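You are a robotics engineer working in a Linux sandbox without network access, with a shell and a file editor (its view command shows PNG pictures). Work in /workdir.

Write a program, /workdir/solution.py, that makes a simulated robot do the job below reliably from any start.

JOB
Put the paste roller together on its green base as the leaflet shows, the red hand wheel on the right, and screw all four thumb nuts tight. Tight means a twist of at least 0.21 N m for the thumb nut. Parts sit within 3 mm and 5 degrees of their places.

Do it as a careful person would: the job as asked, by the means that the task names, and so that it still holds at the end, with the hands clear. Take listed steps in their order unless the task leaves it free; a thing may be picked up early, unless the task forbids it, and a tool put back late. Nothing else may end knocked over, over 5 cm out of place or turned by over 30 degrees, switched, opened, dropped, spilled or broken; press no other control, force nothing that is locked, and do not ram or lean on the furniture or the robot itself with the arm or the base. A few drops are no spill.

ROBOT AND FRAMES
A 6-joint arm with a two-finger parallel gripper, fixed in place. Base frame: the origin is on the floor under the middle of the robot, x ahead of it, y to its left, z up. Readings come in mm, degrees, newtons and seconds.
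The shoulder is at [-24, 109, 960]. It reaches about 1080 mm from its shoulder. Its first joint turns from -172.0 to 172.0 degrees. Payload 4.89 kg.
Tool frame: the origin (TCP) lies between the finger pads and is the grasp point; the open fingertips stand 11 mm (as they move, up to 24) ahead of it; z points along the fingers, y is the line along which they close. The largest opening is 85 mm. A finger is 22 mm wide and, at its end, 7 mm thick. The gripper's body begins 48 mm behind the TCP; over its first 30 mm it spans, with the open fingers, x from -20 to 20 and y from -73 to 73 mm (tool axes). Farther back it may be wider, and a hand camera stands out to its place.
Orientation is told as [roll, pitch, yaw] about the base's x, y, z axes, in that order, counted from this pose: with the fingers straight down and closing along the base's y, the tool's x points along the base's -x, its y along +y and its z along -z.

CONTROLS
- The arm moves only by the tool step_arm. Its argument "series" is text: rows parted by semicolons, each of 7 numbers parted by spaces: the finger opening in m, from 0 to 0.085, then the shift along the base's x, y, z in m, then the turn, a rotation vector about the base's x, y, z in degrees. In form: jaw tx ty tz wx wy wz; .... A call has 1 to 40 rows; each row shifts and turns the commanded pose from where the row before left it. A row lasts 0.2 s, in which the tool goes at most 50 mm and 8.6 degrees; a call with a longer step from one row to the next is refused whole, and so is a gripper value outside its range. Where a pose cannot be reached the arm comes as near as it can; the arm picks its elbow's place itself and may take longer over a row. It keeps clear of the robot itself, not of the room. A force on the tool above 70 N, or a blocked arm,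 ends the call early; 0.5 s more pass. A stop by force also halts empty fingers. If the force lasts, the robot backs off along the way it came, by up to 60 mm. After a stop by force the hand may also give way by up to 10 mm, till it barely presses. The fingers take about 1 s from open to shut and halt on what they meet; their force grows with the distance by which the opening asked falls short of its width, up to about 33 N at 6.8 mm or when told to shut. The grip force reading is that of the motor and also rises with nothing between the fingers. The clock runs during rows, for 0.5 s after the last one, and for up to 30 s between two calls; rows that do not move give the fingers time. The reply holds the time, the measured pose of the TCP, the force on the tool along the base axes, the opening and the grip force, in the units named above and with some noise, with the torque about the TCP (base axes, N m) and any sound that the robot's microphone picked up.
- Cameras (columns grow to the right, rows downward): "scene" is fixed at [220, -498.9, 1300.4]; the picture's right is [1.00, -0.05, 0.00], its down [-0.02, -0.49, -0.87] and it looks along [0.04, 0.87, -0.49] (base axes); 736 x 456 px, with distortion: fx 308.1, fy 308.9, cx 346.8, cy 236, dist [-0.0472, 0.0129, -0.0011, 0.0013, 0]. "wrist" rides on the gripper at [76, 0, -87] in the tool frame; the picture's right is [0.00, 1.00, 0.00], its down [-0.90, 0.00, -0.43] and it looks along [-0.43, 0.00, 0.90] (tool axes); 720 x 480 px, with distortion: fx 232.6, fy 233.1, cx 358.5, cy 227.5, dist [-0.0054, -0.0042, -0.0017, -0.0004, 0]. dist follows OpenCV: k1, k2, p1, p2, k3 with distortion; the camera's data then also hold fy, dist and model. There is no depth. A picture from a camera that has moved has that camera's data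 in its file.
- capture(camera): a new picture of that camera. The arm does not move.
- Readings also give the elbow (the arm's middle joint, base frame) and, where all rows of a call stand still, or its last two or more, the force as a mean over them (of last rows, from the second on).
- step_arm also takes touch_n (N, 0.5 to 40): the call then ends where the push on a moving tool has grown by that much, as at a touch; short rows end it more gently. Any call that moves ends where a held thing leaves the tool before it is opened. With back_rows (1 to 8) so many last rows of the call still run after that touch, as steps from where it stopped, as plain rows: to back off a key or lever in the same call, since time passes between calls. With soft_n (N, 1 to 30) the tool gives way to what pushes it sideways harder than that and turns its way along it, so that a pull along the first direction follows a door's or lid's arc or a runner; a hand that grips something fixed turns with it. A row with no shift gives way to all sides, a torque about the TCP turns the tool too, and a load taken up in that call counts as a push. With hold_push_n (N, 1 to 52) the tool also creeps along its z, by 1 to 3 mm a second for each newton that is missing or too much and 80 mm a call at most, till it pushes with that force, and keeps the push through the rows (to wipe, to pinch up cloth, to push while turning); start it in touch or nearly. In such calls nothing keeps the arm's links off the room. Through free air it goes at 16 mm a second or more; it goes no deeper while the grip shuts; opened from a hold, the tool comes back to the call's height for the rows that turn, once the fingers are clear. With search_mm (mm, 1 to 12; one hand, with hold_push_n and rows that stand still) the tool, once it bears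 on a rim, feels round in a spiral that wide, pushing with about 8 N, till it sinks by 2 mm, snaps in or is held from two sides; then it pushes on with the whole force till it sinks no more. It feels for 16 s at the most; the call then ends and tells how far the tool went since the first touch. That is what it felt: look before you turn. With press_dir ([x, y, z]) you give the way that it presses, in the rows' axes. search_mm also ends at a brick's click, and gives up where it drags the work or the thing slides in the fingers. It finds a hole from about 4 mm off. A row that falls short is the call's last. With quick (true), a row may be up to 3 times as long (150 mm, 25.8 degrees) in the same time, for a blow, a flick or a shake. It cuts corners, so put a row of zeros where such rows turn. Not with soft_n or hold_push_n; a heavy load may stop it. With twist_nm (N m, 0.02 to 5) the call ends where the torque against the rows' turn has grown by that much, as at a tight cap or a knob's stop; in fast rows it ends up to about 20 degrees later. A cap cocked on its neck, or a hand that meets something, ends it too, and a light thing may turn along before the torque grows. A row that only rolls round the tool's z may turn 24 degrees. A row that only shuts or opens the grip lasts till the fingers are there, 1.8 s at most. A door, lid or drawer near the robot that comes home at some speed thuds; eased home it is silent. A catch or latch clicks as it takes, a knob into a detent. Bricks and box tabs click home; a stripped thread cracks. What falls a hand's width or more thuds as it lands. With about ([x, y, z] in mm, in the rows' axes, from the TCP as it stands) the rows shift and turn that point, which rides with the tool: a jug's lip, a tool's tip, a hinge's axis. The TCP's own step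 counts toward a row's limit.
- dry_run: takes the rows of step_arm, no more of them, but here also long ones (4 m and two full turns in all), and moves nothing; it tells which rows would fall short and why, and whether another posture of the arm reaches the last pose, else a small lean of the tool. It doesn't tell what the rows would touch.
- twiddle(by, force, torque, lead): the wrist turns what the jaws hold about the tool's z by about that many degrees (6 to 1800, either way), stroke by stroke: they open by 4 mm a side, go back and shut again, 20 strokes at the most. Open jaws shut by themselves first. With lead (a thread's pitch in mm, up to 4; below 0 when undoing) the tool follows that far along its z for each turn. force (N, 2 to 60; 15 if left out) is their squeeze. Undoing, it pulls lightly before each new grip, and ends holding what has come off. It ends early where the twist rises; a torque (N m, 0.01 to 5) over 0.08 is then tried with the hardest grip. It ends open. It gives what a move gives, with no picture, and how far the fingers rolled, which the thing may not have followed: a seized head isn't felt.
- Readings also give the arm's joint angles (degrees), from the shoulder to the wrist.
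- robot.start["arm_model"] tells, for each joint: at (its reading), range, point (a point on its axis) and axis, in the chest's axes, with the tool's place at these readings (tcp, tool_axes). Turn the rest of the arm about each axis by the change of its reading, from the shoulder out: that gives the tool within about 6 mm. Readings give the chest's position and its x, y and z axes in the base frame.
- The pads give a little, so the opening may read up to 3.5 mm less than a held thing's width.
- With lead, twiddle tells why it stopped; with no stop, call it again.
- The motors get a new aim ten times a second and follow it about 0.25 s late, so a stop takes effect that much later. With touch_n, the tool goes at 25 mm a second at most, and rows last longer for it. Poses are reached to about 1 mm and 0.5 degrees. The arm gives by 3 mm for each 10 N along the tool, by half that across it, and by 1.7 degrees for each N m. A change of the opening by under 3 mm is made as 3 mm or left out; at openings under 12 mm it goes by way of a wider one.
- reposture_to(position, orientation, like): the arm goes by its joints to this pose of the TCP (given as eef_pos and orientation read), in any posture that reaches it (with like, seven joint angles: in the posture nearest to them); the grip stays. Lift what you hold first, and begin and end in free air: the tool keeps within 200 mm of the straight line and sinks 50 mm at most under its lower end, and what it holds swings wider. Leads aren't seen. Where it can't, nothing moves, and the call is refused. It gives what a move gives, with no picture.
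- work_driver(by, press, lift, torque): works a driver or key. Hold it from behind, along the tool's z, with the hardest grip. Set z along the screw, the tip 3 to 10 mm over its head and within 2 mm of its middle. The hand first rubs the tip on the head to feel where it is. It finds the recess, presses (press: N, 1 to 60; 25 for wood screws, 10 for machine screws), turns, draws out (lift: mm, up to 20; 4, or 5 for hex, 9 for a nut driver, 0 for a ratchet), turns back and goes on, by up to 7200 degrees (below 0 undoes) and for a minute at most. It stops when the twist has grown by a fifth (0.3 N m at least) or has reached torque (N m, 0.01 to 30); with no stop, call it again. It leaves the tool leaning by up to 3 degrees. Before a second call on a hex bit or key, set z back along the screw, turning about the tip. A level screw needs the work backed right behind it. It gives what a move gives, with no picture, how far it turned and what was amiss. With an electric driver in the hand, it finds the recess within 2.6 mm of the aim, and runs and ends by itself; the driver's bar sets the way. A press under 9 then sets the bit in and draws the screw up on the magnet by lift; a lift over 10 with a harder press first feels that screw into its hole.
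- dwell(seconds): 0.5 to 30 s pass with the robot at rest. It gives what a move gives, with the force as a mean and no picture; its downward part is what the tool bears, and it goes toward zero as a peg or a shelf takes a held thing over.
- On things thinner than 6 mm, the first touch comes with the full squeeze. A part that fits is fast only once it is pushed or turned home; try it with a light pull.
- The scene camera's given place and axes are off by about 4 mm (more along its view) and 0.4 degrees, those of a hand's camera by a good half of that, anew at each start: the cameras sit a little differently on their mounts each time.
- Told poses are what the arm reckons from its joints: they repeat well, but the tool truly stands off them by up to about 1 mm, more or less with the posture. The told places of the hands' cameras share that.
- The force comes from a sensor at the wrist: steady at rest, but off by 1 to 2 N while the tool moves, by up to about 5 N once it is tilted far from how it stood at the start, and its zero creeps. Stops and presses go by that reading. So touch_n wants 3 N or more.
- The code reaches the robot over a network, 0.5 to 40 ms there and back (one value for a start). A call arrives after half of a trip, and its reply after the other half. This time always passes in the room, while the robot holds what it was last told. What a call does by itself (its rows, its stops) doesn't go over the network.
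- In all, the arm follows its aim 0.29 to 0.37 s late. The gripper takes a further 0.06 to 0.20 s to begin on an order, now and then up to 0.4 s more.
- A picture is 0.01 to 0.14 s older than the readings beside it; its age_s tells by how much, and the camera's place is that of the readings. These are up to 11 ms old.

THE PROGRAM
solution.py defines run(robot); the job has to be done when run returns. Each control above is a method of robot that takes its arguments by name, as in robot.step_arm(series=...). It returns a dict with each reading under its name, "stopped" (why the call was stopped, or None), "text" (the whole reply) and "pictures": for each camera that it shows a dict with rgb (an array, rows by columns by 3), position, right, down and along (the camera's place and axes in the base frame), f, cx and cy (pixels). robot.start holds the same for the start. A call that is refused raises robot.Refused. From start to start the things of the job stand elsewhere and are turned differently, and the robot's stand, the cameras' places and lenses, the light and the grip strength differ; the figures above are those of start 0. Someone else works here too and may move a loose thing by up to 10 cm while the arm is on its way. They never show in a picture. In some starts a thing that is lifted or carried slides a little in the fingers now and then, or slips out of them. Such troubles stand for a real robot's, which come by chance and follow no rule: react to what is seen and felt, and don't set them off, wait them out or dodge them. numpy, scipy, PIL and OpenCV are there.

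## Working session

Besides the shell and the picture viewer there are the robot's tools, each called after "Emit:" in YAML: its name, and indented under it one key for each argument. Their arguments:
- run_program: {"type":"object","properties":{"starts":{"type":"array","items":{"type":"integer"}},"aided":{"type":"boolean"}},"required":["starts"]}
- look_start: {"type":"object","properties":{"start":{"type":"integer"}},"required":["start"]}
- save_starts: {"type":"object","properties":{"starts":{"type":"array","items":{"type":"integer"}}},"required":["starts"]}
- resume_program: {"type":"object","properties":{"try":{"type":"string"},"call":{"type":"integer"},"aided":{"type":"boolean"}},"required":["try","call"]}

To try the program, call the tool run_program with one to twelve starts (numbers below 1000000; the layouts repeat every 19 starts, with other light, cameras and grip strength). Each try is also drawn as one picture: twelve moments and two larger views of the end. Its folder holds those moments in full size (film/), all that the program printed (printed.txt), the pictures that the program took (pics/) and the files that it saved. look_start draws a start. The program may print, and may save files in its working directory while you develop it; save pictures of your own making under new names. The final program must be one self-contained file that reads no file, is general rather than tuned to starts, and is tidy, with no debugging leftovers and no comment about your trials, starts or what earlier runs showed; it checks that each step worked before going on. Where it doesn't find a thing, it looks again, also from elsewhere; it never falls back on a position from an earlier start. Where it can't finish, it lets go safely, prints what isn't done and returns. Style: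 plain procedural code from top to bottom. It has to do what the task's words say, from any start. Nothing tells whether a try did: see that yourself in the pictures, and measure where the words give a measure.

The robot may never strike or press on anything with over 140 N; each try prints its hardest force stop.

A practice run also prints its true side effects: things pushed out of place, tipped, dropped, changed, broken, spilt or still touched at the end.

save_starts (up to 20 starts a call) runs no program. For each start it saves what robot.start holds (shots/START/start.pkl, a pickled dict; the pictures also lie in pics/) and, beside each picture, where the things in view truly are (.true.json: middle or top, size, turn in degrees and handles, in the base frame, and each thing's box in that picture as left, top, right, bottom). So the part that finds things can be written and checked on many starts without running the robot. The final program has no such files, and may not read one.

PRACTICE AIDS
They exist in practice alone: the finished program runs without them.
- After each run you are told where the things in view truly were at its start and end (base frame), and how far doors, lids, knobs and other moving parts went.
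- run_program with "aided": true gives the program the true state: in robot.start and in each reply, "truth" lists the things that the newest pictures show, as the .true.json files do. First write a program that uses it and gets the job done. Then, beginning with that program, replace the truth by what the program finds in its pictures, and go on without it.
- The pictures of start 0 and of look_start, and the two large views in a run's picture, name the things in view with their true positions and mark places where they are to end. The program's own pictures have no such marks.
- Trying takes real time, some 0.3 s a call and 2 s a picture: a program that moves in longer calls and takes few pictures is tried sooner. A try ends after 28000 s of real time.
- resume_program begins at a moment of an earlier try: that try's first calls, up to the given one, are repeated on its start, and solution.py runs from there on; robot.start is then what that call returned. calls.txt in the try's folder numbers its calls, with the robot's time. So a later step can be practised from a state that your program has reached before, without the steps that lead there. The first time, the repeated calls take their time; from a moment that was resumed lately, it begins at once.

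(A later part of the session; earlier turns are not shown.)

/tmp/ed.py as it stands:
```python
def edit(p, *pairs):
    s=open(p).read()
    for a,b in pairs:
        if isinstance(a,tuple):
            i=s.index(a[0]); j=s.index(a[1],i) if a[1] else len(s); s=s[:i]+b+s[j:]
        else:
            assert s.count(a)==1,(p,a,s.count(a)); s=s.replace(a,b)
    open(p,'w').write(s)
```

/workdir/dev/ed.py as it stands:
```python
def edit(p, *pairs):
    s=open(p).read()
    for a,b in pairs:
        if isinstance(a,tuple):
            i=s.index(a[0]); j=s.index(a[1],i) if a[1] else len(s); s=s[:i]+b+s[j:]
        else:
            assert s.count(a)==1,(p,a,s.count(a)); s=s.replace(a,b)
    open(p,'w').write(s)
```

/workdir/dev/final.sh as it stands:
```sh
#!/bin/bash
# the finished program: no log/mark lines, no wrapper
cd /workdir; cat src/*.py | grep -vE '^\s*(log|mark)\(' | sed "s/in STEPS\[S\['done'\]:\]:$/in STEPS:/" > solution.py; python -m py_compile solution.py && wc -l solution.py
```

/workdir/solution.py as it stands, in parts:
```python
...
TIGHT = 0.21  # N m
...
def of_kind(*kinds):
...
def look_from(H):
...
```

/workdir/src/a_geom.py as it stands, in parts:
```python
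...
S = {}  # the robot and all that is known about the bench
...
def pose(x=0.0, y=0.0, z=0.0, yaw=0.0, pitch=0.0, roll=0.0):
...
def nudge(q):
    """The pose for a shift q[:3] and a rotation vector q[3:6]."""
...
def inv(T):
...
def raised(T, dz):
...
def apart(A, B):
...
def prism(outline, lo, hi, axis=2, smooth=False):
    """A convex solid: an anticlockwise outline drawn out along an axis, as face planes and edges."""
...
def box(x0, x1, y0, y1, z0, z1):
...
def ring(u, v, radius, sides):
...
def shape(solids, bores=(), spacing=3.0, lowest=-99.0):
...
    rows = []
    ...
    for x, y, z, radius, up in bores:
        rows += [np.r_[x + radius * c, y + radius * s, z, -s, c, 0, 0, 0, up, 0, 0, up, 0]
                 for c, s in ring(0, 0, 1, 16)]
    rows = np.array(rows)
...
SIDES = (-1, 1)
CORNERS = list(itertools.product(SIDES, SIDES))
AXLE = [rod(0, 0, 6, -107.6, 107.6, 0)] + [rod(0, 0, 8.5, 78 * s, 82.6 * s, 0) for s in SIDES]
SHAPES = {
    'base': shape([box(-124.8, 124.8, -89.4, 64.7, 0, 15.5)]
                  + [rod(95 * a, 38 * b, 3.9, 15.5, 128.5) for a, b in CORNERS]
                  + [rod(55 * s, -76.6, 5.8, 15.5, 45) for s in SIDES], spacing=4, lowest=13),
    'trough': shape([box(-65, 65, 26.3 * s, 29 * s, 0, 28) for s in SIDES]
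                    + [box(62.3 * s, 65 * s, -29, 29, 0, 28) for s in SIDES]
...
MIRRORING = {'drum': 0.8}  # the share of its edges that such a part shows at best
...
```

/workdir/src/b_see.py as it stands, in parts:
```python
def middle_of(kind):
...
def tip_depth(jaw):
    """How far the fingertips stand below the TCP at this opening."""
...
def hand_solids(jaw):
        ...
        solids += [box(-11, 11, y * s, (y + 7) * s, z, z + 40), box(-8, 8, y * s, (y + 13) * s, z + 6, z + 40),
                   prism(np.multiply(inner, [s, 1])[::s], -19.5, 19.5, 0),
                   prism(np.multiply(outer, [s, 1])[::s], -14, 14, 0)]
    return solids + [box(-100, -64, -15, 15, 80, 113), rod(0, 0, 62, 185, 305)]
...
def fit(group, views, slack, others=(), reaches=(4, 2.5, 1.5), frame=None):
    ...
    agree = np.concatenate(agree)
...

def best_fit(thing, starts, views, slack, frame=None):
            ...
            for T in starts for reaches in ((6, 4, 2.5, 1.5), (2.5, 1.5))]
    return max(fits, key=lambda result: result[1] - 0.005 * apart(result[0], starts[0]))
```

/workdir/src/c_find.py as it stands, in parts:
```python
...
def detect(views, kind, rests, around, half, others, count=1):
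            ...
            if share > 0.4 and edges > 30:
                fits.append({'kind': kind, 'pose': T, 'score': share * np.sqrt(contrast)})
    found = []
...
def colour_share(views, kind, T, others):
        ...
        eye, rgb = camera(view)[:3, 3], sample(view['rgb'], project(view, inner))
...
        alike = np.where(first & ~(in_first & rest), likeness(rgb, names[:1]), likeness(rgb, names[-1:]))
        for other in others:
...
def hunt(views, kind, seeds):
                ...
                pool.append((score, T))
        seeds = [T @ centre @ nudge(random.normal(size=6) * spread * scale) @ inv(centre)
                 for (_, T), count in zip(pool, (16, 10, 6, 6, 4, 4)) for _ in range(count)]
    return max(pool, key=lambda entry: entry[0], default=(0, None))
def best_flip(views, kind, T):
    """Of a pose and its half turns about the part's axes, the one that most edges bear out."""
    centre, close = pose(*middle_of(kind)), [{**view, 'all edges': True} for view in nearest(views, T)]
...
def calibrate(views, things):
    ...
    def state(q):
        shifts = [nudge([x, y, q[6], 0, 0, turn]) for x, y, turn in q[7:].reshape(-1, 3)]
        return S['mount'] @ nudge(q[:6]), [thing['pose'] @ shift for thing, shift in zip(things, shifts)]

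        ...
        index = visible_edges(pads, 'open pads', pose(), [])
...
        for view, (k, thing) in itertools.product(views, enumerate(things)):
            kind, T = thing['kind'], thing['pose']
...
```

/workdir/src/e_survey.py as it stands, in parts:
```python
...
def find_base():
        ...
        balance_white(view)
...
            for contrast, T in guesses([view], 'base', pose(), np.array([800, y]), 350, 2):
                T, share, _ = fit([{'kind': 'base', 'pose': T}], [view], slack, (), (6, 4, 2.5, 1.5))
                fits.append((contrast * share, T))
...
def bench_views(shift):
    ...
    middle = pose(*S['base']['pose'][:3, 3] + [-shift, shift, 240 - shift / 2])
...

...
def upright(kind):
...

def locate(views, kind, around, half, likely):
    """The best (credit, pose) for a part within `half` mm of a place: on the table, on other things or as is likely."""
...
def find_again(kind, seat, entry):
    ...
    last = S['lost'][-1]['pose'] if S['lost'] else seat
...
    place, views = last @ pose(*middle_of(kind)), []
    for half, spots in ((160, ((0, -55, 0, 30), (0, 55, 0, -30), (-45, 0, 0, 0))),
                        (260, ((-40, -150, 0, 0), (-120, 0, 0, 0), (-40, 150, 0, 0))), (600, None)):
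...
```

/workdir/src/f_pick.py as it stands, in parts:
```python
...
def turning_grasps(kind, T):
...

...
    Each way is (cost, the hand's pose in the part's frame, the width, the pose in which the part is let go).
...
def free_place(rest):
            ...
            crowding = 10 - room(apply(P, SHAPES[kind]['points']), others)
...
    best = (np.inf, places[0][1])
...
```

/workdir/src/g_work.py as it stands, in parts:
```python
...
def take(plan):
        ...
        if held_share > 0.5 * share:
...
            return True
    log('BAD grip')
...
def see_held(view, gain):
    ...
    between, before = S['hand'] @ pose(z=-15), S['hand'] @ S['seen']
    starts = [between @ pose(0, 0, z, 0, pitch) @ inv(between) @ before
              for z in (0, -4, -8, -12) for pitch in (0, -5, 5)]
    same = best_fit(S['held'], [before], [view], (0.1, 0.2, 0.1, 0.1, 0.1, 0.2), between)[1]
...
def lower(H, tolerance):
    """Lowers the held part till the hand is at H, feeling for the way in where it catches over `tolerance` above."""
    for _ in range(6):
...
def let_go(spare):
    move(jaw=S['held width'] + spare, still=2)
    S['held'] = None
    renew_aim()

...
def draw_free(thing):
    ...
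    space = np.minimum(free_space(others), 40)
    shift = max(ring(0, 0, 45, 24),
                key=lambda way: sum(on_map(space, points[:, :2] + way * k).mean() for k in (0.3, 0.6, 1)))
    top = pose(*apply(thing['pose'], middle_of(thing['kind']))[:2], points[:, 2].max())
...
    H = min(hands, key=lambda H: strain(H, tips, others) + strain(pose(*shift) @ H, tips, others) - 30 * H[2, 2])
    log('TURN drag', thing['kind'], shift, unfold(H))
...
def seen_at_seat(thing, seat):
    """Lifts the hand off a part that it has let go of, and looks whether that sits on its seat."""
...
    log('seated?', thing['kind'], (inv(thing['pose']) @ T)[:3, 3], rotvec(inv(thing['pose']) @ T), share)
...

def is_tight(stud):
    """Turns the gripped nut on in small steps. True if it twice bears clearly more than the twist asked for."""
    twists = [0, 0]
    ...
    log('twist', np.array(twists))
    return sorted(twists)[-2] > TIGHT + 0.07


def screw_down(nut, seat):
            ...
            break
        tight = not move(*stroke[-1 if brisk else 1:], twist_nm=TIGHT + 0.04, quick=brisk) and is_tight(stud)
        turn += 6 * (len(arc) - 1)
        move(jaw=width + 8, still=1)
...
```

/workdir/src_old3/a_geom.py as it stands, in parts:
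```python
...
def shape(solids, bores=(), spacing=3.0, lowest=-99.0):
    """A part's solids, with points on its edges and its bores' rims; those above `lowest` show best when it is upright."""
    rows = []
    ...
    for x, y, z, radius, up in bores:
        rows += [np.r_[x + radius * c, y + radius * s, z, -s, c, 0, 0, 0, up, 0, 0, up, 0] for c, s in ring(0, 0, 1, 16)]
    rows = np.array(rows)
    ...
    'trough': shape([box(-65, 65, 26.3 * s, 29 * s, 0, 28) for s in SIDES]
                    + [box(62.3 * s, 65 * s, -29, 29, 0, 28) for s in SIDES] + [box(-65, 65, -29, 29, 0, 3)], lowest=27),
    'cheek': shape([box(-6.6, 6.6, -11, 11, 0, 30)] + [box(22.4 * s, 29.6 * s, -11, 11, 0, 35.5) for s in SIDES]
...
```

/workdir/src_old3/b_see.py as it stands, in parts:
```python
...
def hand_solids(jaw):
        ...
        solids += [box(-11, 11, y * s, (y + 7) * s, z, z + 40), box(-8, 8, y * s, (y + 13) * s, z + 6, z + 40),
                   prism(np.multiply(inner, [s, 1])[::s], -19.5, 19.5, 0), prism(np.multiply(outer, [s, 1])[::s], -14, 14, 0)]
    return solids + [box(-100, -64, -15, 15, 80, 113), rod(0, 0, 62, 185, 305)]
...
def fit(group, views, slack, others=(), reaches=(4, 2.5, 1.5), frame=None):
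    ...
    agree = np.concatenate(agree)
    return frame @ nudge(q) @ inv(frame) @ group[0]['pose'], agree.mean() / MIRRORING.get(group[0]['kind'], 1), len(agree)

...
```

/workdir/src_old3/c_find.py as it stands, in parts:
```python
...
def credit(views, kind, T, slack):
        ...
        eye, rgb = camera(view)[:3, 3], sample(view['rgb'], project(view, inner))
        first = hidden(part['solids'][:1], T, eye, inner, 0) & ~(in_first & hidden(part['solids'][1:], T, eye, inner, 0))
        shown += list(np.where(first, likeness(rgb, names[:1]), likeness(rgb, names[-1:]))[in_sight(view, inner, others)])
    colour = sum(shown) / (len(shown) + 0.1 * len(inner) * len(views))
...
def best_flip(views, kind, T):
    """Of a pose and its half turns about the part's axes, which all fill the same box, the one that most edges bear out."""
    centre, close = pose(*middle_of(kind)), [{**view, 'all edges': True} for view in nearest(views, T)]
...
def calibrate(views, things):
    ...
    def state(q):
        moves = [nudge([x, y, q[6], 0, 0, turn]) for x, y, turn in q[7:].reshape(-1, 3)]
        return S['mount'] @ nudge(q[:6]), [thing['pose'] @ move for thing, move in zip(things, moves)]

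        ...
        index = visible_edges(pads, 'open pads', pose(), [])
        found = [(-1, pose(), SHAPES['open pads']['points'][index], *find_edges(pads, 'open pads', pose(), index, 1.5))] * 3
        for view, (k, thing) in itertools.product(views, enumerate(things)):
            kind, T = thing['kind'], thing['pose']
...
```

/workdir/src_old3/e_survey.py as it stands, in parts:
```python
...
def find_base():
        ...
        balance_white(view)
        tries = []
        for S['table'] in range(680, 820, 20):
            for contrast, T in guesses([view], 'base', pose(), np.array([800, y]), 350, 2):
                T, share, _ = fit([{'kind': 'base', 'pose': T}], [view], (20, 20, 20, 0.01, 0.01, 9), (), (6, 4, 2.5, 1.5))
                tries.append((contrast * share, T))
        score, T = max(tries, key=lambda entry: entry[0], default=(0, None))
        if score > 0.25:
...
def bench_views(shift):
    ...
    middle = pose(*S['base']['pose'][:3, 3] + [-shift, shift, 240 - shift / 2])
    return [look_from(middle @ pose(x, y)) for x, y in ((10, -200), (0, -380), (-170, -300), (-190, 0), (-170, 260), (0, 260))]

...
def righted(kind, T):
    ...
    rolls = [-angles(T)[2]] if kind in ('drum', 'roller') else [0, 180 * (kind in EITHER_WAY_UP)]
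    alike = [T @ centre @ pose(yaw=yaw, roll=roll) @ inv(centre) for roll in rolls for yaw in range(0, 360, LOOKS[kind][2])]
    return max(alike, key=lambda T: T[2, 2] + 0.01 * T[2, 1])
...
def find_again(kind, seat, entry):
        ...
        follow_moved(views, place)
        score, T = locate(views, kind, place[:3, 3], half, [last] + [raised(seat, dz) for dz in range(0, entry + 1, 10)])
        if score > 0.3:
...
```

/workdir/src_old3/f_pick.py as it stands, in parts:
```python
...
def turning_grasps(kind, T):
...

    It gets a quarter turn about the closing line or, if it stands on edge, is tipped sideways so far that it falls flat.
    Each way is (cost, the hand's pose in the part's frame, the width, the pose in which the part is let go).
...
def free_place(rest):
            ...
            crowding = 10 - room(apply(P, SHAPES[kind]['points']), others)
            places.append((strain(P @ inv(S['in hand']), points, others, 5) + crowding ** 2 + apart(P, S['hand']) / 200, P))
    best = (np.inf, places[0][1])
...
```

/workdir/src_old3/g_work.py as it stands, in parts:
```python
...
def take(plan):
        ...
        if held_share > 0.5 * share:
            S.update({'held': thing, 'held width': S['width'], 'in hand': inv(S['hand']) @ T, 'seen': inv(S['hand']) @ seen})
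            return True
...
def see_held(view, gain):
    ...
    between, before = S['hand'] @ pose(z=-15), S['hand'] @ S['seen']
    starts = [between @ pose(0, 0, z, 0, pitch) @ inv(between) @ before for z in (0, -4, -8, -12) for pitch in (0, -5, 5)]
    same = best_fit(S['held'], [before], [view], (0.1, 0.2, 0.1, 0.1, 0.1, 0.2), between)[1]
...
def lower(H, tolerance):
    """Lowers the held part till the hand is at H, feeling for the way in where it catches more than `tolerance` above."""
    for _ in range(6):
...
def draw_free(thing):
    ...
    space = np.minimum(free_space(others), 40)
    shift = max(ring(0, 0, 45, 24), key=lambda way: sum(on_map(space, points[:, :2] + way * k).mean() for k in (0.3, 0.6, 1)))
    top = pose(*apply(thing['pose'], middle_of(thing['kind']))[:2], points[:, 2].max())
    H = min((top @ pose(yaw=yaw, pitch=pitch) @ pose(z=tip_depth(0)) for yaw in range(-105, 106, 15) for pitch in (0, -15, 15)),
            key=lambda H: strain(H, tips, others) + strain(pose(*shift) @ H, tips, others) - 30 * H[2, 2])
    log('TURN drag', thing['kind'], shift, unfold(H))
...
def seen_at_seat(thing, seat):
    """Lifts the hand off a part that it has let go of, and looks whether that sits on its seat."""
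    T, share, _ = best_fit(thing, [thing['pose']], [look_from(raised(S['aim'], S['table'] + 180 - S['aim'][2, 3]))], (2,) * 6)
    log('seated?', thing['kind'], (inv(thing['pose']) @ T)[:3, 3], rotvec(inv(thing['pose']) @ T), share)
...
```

```bash
cd /workdir && cat > /tmp/e1.py <<'E'
from ed import edit
edit('src/a_geom.py',
('''"""A part's solids, with points on its edges and its bores' rims; those above `lowest` show best when it is upright."""''','''"""A part's solids, with points on its edges and its bores' rims; if it is upright, those above `lowest` count."""'''),
("0, 0, up, 0, 0, up, 0] for c, s in ring(0, 0, 1, 16)]","0, 0, up, 0, 0, up, 0]\n                 for c, s in ring(0, 0, 1, 16)]"),
("for s in SIDES] + [box(-65, 65, -29, 29, 0, 3)], lowest=27),","for s in SIDES]\n                    + [box(-65, 65, -29, 29, 0, 3)], lowest=27),"))
edit('src/b_see.py',
("-19.5, 19.5, 0), prism(","-19.5, 19.5, 0),\n                   prism("),
("    return frame @ nudge(q) @ inv(frame) @ group[0]['pose'], agree.mean() / MIRRORING.get(group[0]['kind'], 1), len(agree)",
 "    share = agree.mean() / MIRRORING.get(group[0]['kind'], 1)\n    return frame @ nudge(q) @ inv(frame) @ group[0]['pose'], share, len(agree)"))
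edit('src/c_find.py',
("""        first = hidden(part['solids'][:1], T, eye, inner, 0) & ~(in_first & hidden(part['solids'][1:], T, eye, inner, 0))
        alike = np.where(first, likeness""","""        first, rest = (hidden(solids, T, eye, inner, 0) for solids in (part['solids'][:1], part['solids'][1:]))
        alike = np.where(first & ~(in_first & rest), likeness"""),
("Of a pose and its half turns about the part's axes, which all fill the same box, the one that most edges bear out.","Of a pose and its half turns about the part's axes, the one that most edges bear out."),
("""        found = [(-1, pose(), SHAPES['open pads']['points'][index], *find_edges(pads, 'open pads', pose(), index, 1.5))] * 3
""","""        edges = find_edges(pads, 'open pads', pose(), index, 1.5)
        found = 3 * [(-1, pose(), SHAPES['open pads']['points'][index], *edges)]
"""),
("        moves = [nudge(","        shifts = [nudge("),("[thing['pose'] @ move for thing, move in zip(things, moves)]","[thing['pose'] @ shift for thing, shift in zip(things, shifts)]"))
edit('src/e_survey.py',
("        tries = []\n        for S['table'] in range(680, 820, 20):\n","        fits, slack = [], (20, 20, 20, 0.01, 0.01, 9)\n        for height in range(680, 820, 20):\n            S['table'] = height\n"),
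("[view], (20, 20, 20, 0.01, 0.01, 9), ()","[view], slack, ()"),("tries.append","fits.append"),("max(tries,","max(fits,"),
("    return [look_from(middle @ pose(x, y)) for x, y in ((10, -200), (0, -380), (-170, -300), (-190, 0), (-170, 260), (0, 260))]",
 "    spots = (10, -200), (0, -380), (-170, -300), (-190, 0), (-170, 260), (0, 260)\n    return [look_from(middle @ pose(*spot)) for spot in spots]"),
("@ inv(centre) for roll in rolls for yaw","@ inv(centre)\n             for roll in rolls for yaw"),
("half, [last] + [raised(seat, dz) for dz in range(0, entry + 1, 10)])","half, likely)"),
("    place, views = last @ pose(*middle_of(kind)), []\n","    likely = [last] + [raised(seat, dz) for dz in range(0, entry + 1, 10)]\n    place, views = last @ pose(*middle_of(kind)), []\n"))
edit('src/f_pick.py',
("It gets a quarter turn about the closing line or, if it stands on edge, is tipped sideways so far that it falls flat.","It gets a quarter turn about the closing line or, if it stands on edge, is tipped so far that it settles flat."),
("            places.append((strain(P @ inv(S['in hand']), points, others, 5) + crowding ** 2 + apart(P, S['hand']) / 200, P))",
 "            cost = strain(P @ inv(S['in hand']), points, others, 5) + crowding ** 2 + apart(P, S['hand']) / 200\n            places.append((cost, P))"))
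edit('src/g_work.py',
("            S.update({'held': thing, 'held width': S['width'], 'in hand': inv(S['hand']) @ T, 'seen': inv(S['hand']) @ seen})",
 "            S['held'], S['held width'] = thing, S['width']\n            S['in hand'], S['seen'] = inv(S['hand']) @ T, inv(S['hand']) @ seen"),
("@ inv(between) @ before for z in","@ inv(between) @ before\n              for z in"),
("Lowers the held part till the hand is at H, feeling for the way in where it catches more than `tolerance` above.","Lowers the held part till the hand is at H, feeling for the way in where it catches over `tolerance` above."),
("    shift = max(ring(0, 0, 45, 24), key=lambda way:","    shift = max(ring(0, 0, 45, 24),\n                key=lambda way:"),
("""    H = min((top @ pose(yaw=yaw, pitch=pitch) @ pose(z=tip_depth(0)) for yaw in range(-105, 106, 15) for pitch in (0, -15, 15)),
            key=lambda H:""","""    hands = [top @ pose(yaw=yaw, pitch=pitch) @ pose(z=tip_depth(0))
             for yaw in range(-105, 106, 15) for pitch in (0, -15, 15)]
    H = min(hands, key=lambda H:"""),
("    T, share, _ = best_fit(thing, [thing['pose']], [look_from(raised(S['aim'], S['table'] + 180 - S['aim'][2, 3]))], (2,) * 6)",
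 "    view = look_from(raised(S['aim'], S['table'] + 180 - S['aim'][2, 3]))\n    T, share, _ = best_fit(thing, [thing['pose']], [view], (2,) * 6)"))
E
PYTHONPATH=dev python /tmp/e1.py && dev/final.sh && python dev/lint.py | grep -v shadows; grep -nE '#|"""' solution.py | grep -iE 'trial|start [0-9]|run |earlier|debug|todo|truth' ; grep -nE 'open\(|print\(' solution.py; sed -n '/^def fit_part/,/^# ---/p' solution.py
```

```text
1299 solution.py
unused globals {'run'}
1291:        print('The robot refused a move:', refusal)
1297:        print('Not done:', ', '.join(step[0] for step in STEPS[S['done']:]))
1299:        print('The paste roller is together and its four nuts are tight.')
def fit_part(kind, on_base, entry):
    """Brings a part of this kind onto a seat, going after it if it is moved or slips. Returns it, or None."""
    S['bad grips'] = []
    for _ in range(15):
        seat = S['base']['pose'] @ on_base
        plans = [plan_for(thing, seat, entry) for thing in of_kind(kind) if not thing.get('placed')]
        if plans:
            plan = min(plans, key=lambda plan: plan['cost'])
            thing = plan['thing']
            if plan['cost'] > 60 or len(S['bad grips']) > 1:
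                draw_free(thing)
            elif take(plan) and 'goal' in plan and seat_part(plan['goal'], entry) and seen_at_seat(thing, seat):
                return thing
            if S['held']:
                set_down(plan.get('rest', resting(kind, pose())))
            S['things'], S['lost'] = besides(thing), S['lost'] + [thing]
        thing = find_again(kind, seat, entry)
        if not thing and not plans:
            break
        if thing and at_seat(kind, thing['pose'], seat):
            return thing
    return None


# ---------------------------------------------------------------- screwing a nut down
```

```bash
cd /workdir && cat > /tmp/e1.py <<'E'
from ed import edit
edit('src/g_work.py',
('''def is_tight(stud):
    """Turns the gripped nut on in small steps. True if it twice bears clearly more than the twist asked for."""''','''def borne_twist(stud):
    """Turns the gripped nut on in small steps. Returns the highest twist that it has borne twice."""'''),
("    return sorted(twists)[-2] > TIGHT + 0.07\n","    return sorted(twists)[-2]\n"),
("        tight = not move(*stroke[-1 if brisk else 1:], twist_nm=TIGHT + 0.04, quick=brisk) and is_tight(stud)\n",
"""        if not move(*stroke[-1 if brisk else 1:], twist_nm=TIGHT + 0.04, quick=brisk):
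            nut['twist'] = borne_twist(stud)
            tight = nut['twist'] > TIGHT + 0.07
"""),
("        print('The paste roller is together and its four nuts are tight.')\n",
"""        twists = ', '.join('%.2f' % nut['twist'] for nut in of_kind('nut'))
        print('The paste roller is together and its nuts are tight, at', twists, 'N m.')
"""))
edit('src/d_move.py',("> 4:\n            S['held'] = None","> 4:\n            print('The', S['held']['kind'], 'has slipped out of the fingers.')\n            S['held'] = None"))
E
PYTHONPATH=dev python /tmp/e1.py && sed -i "s/    return True/    nut['twist'] = 0\n    return True/" dev/noscrew.py && dev/final.sh && python dev/lint.py | grep -v shadows; cp solution.py final_v1.py
```

```text
1303 solution.py
unused globals {'run'}
```

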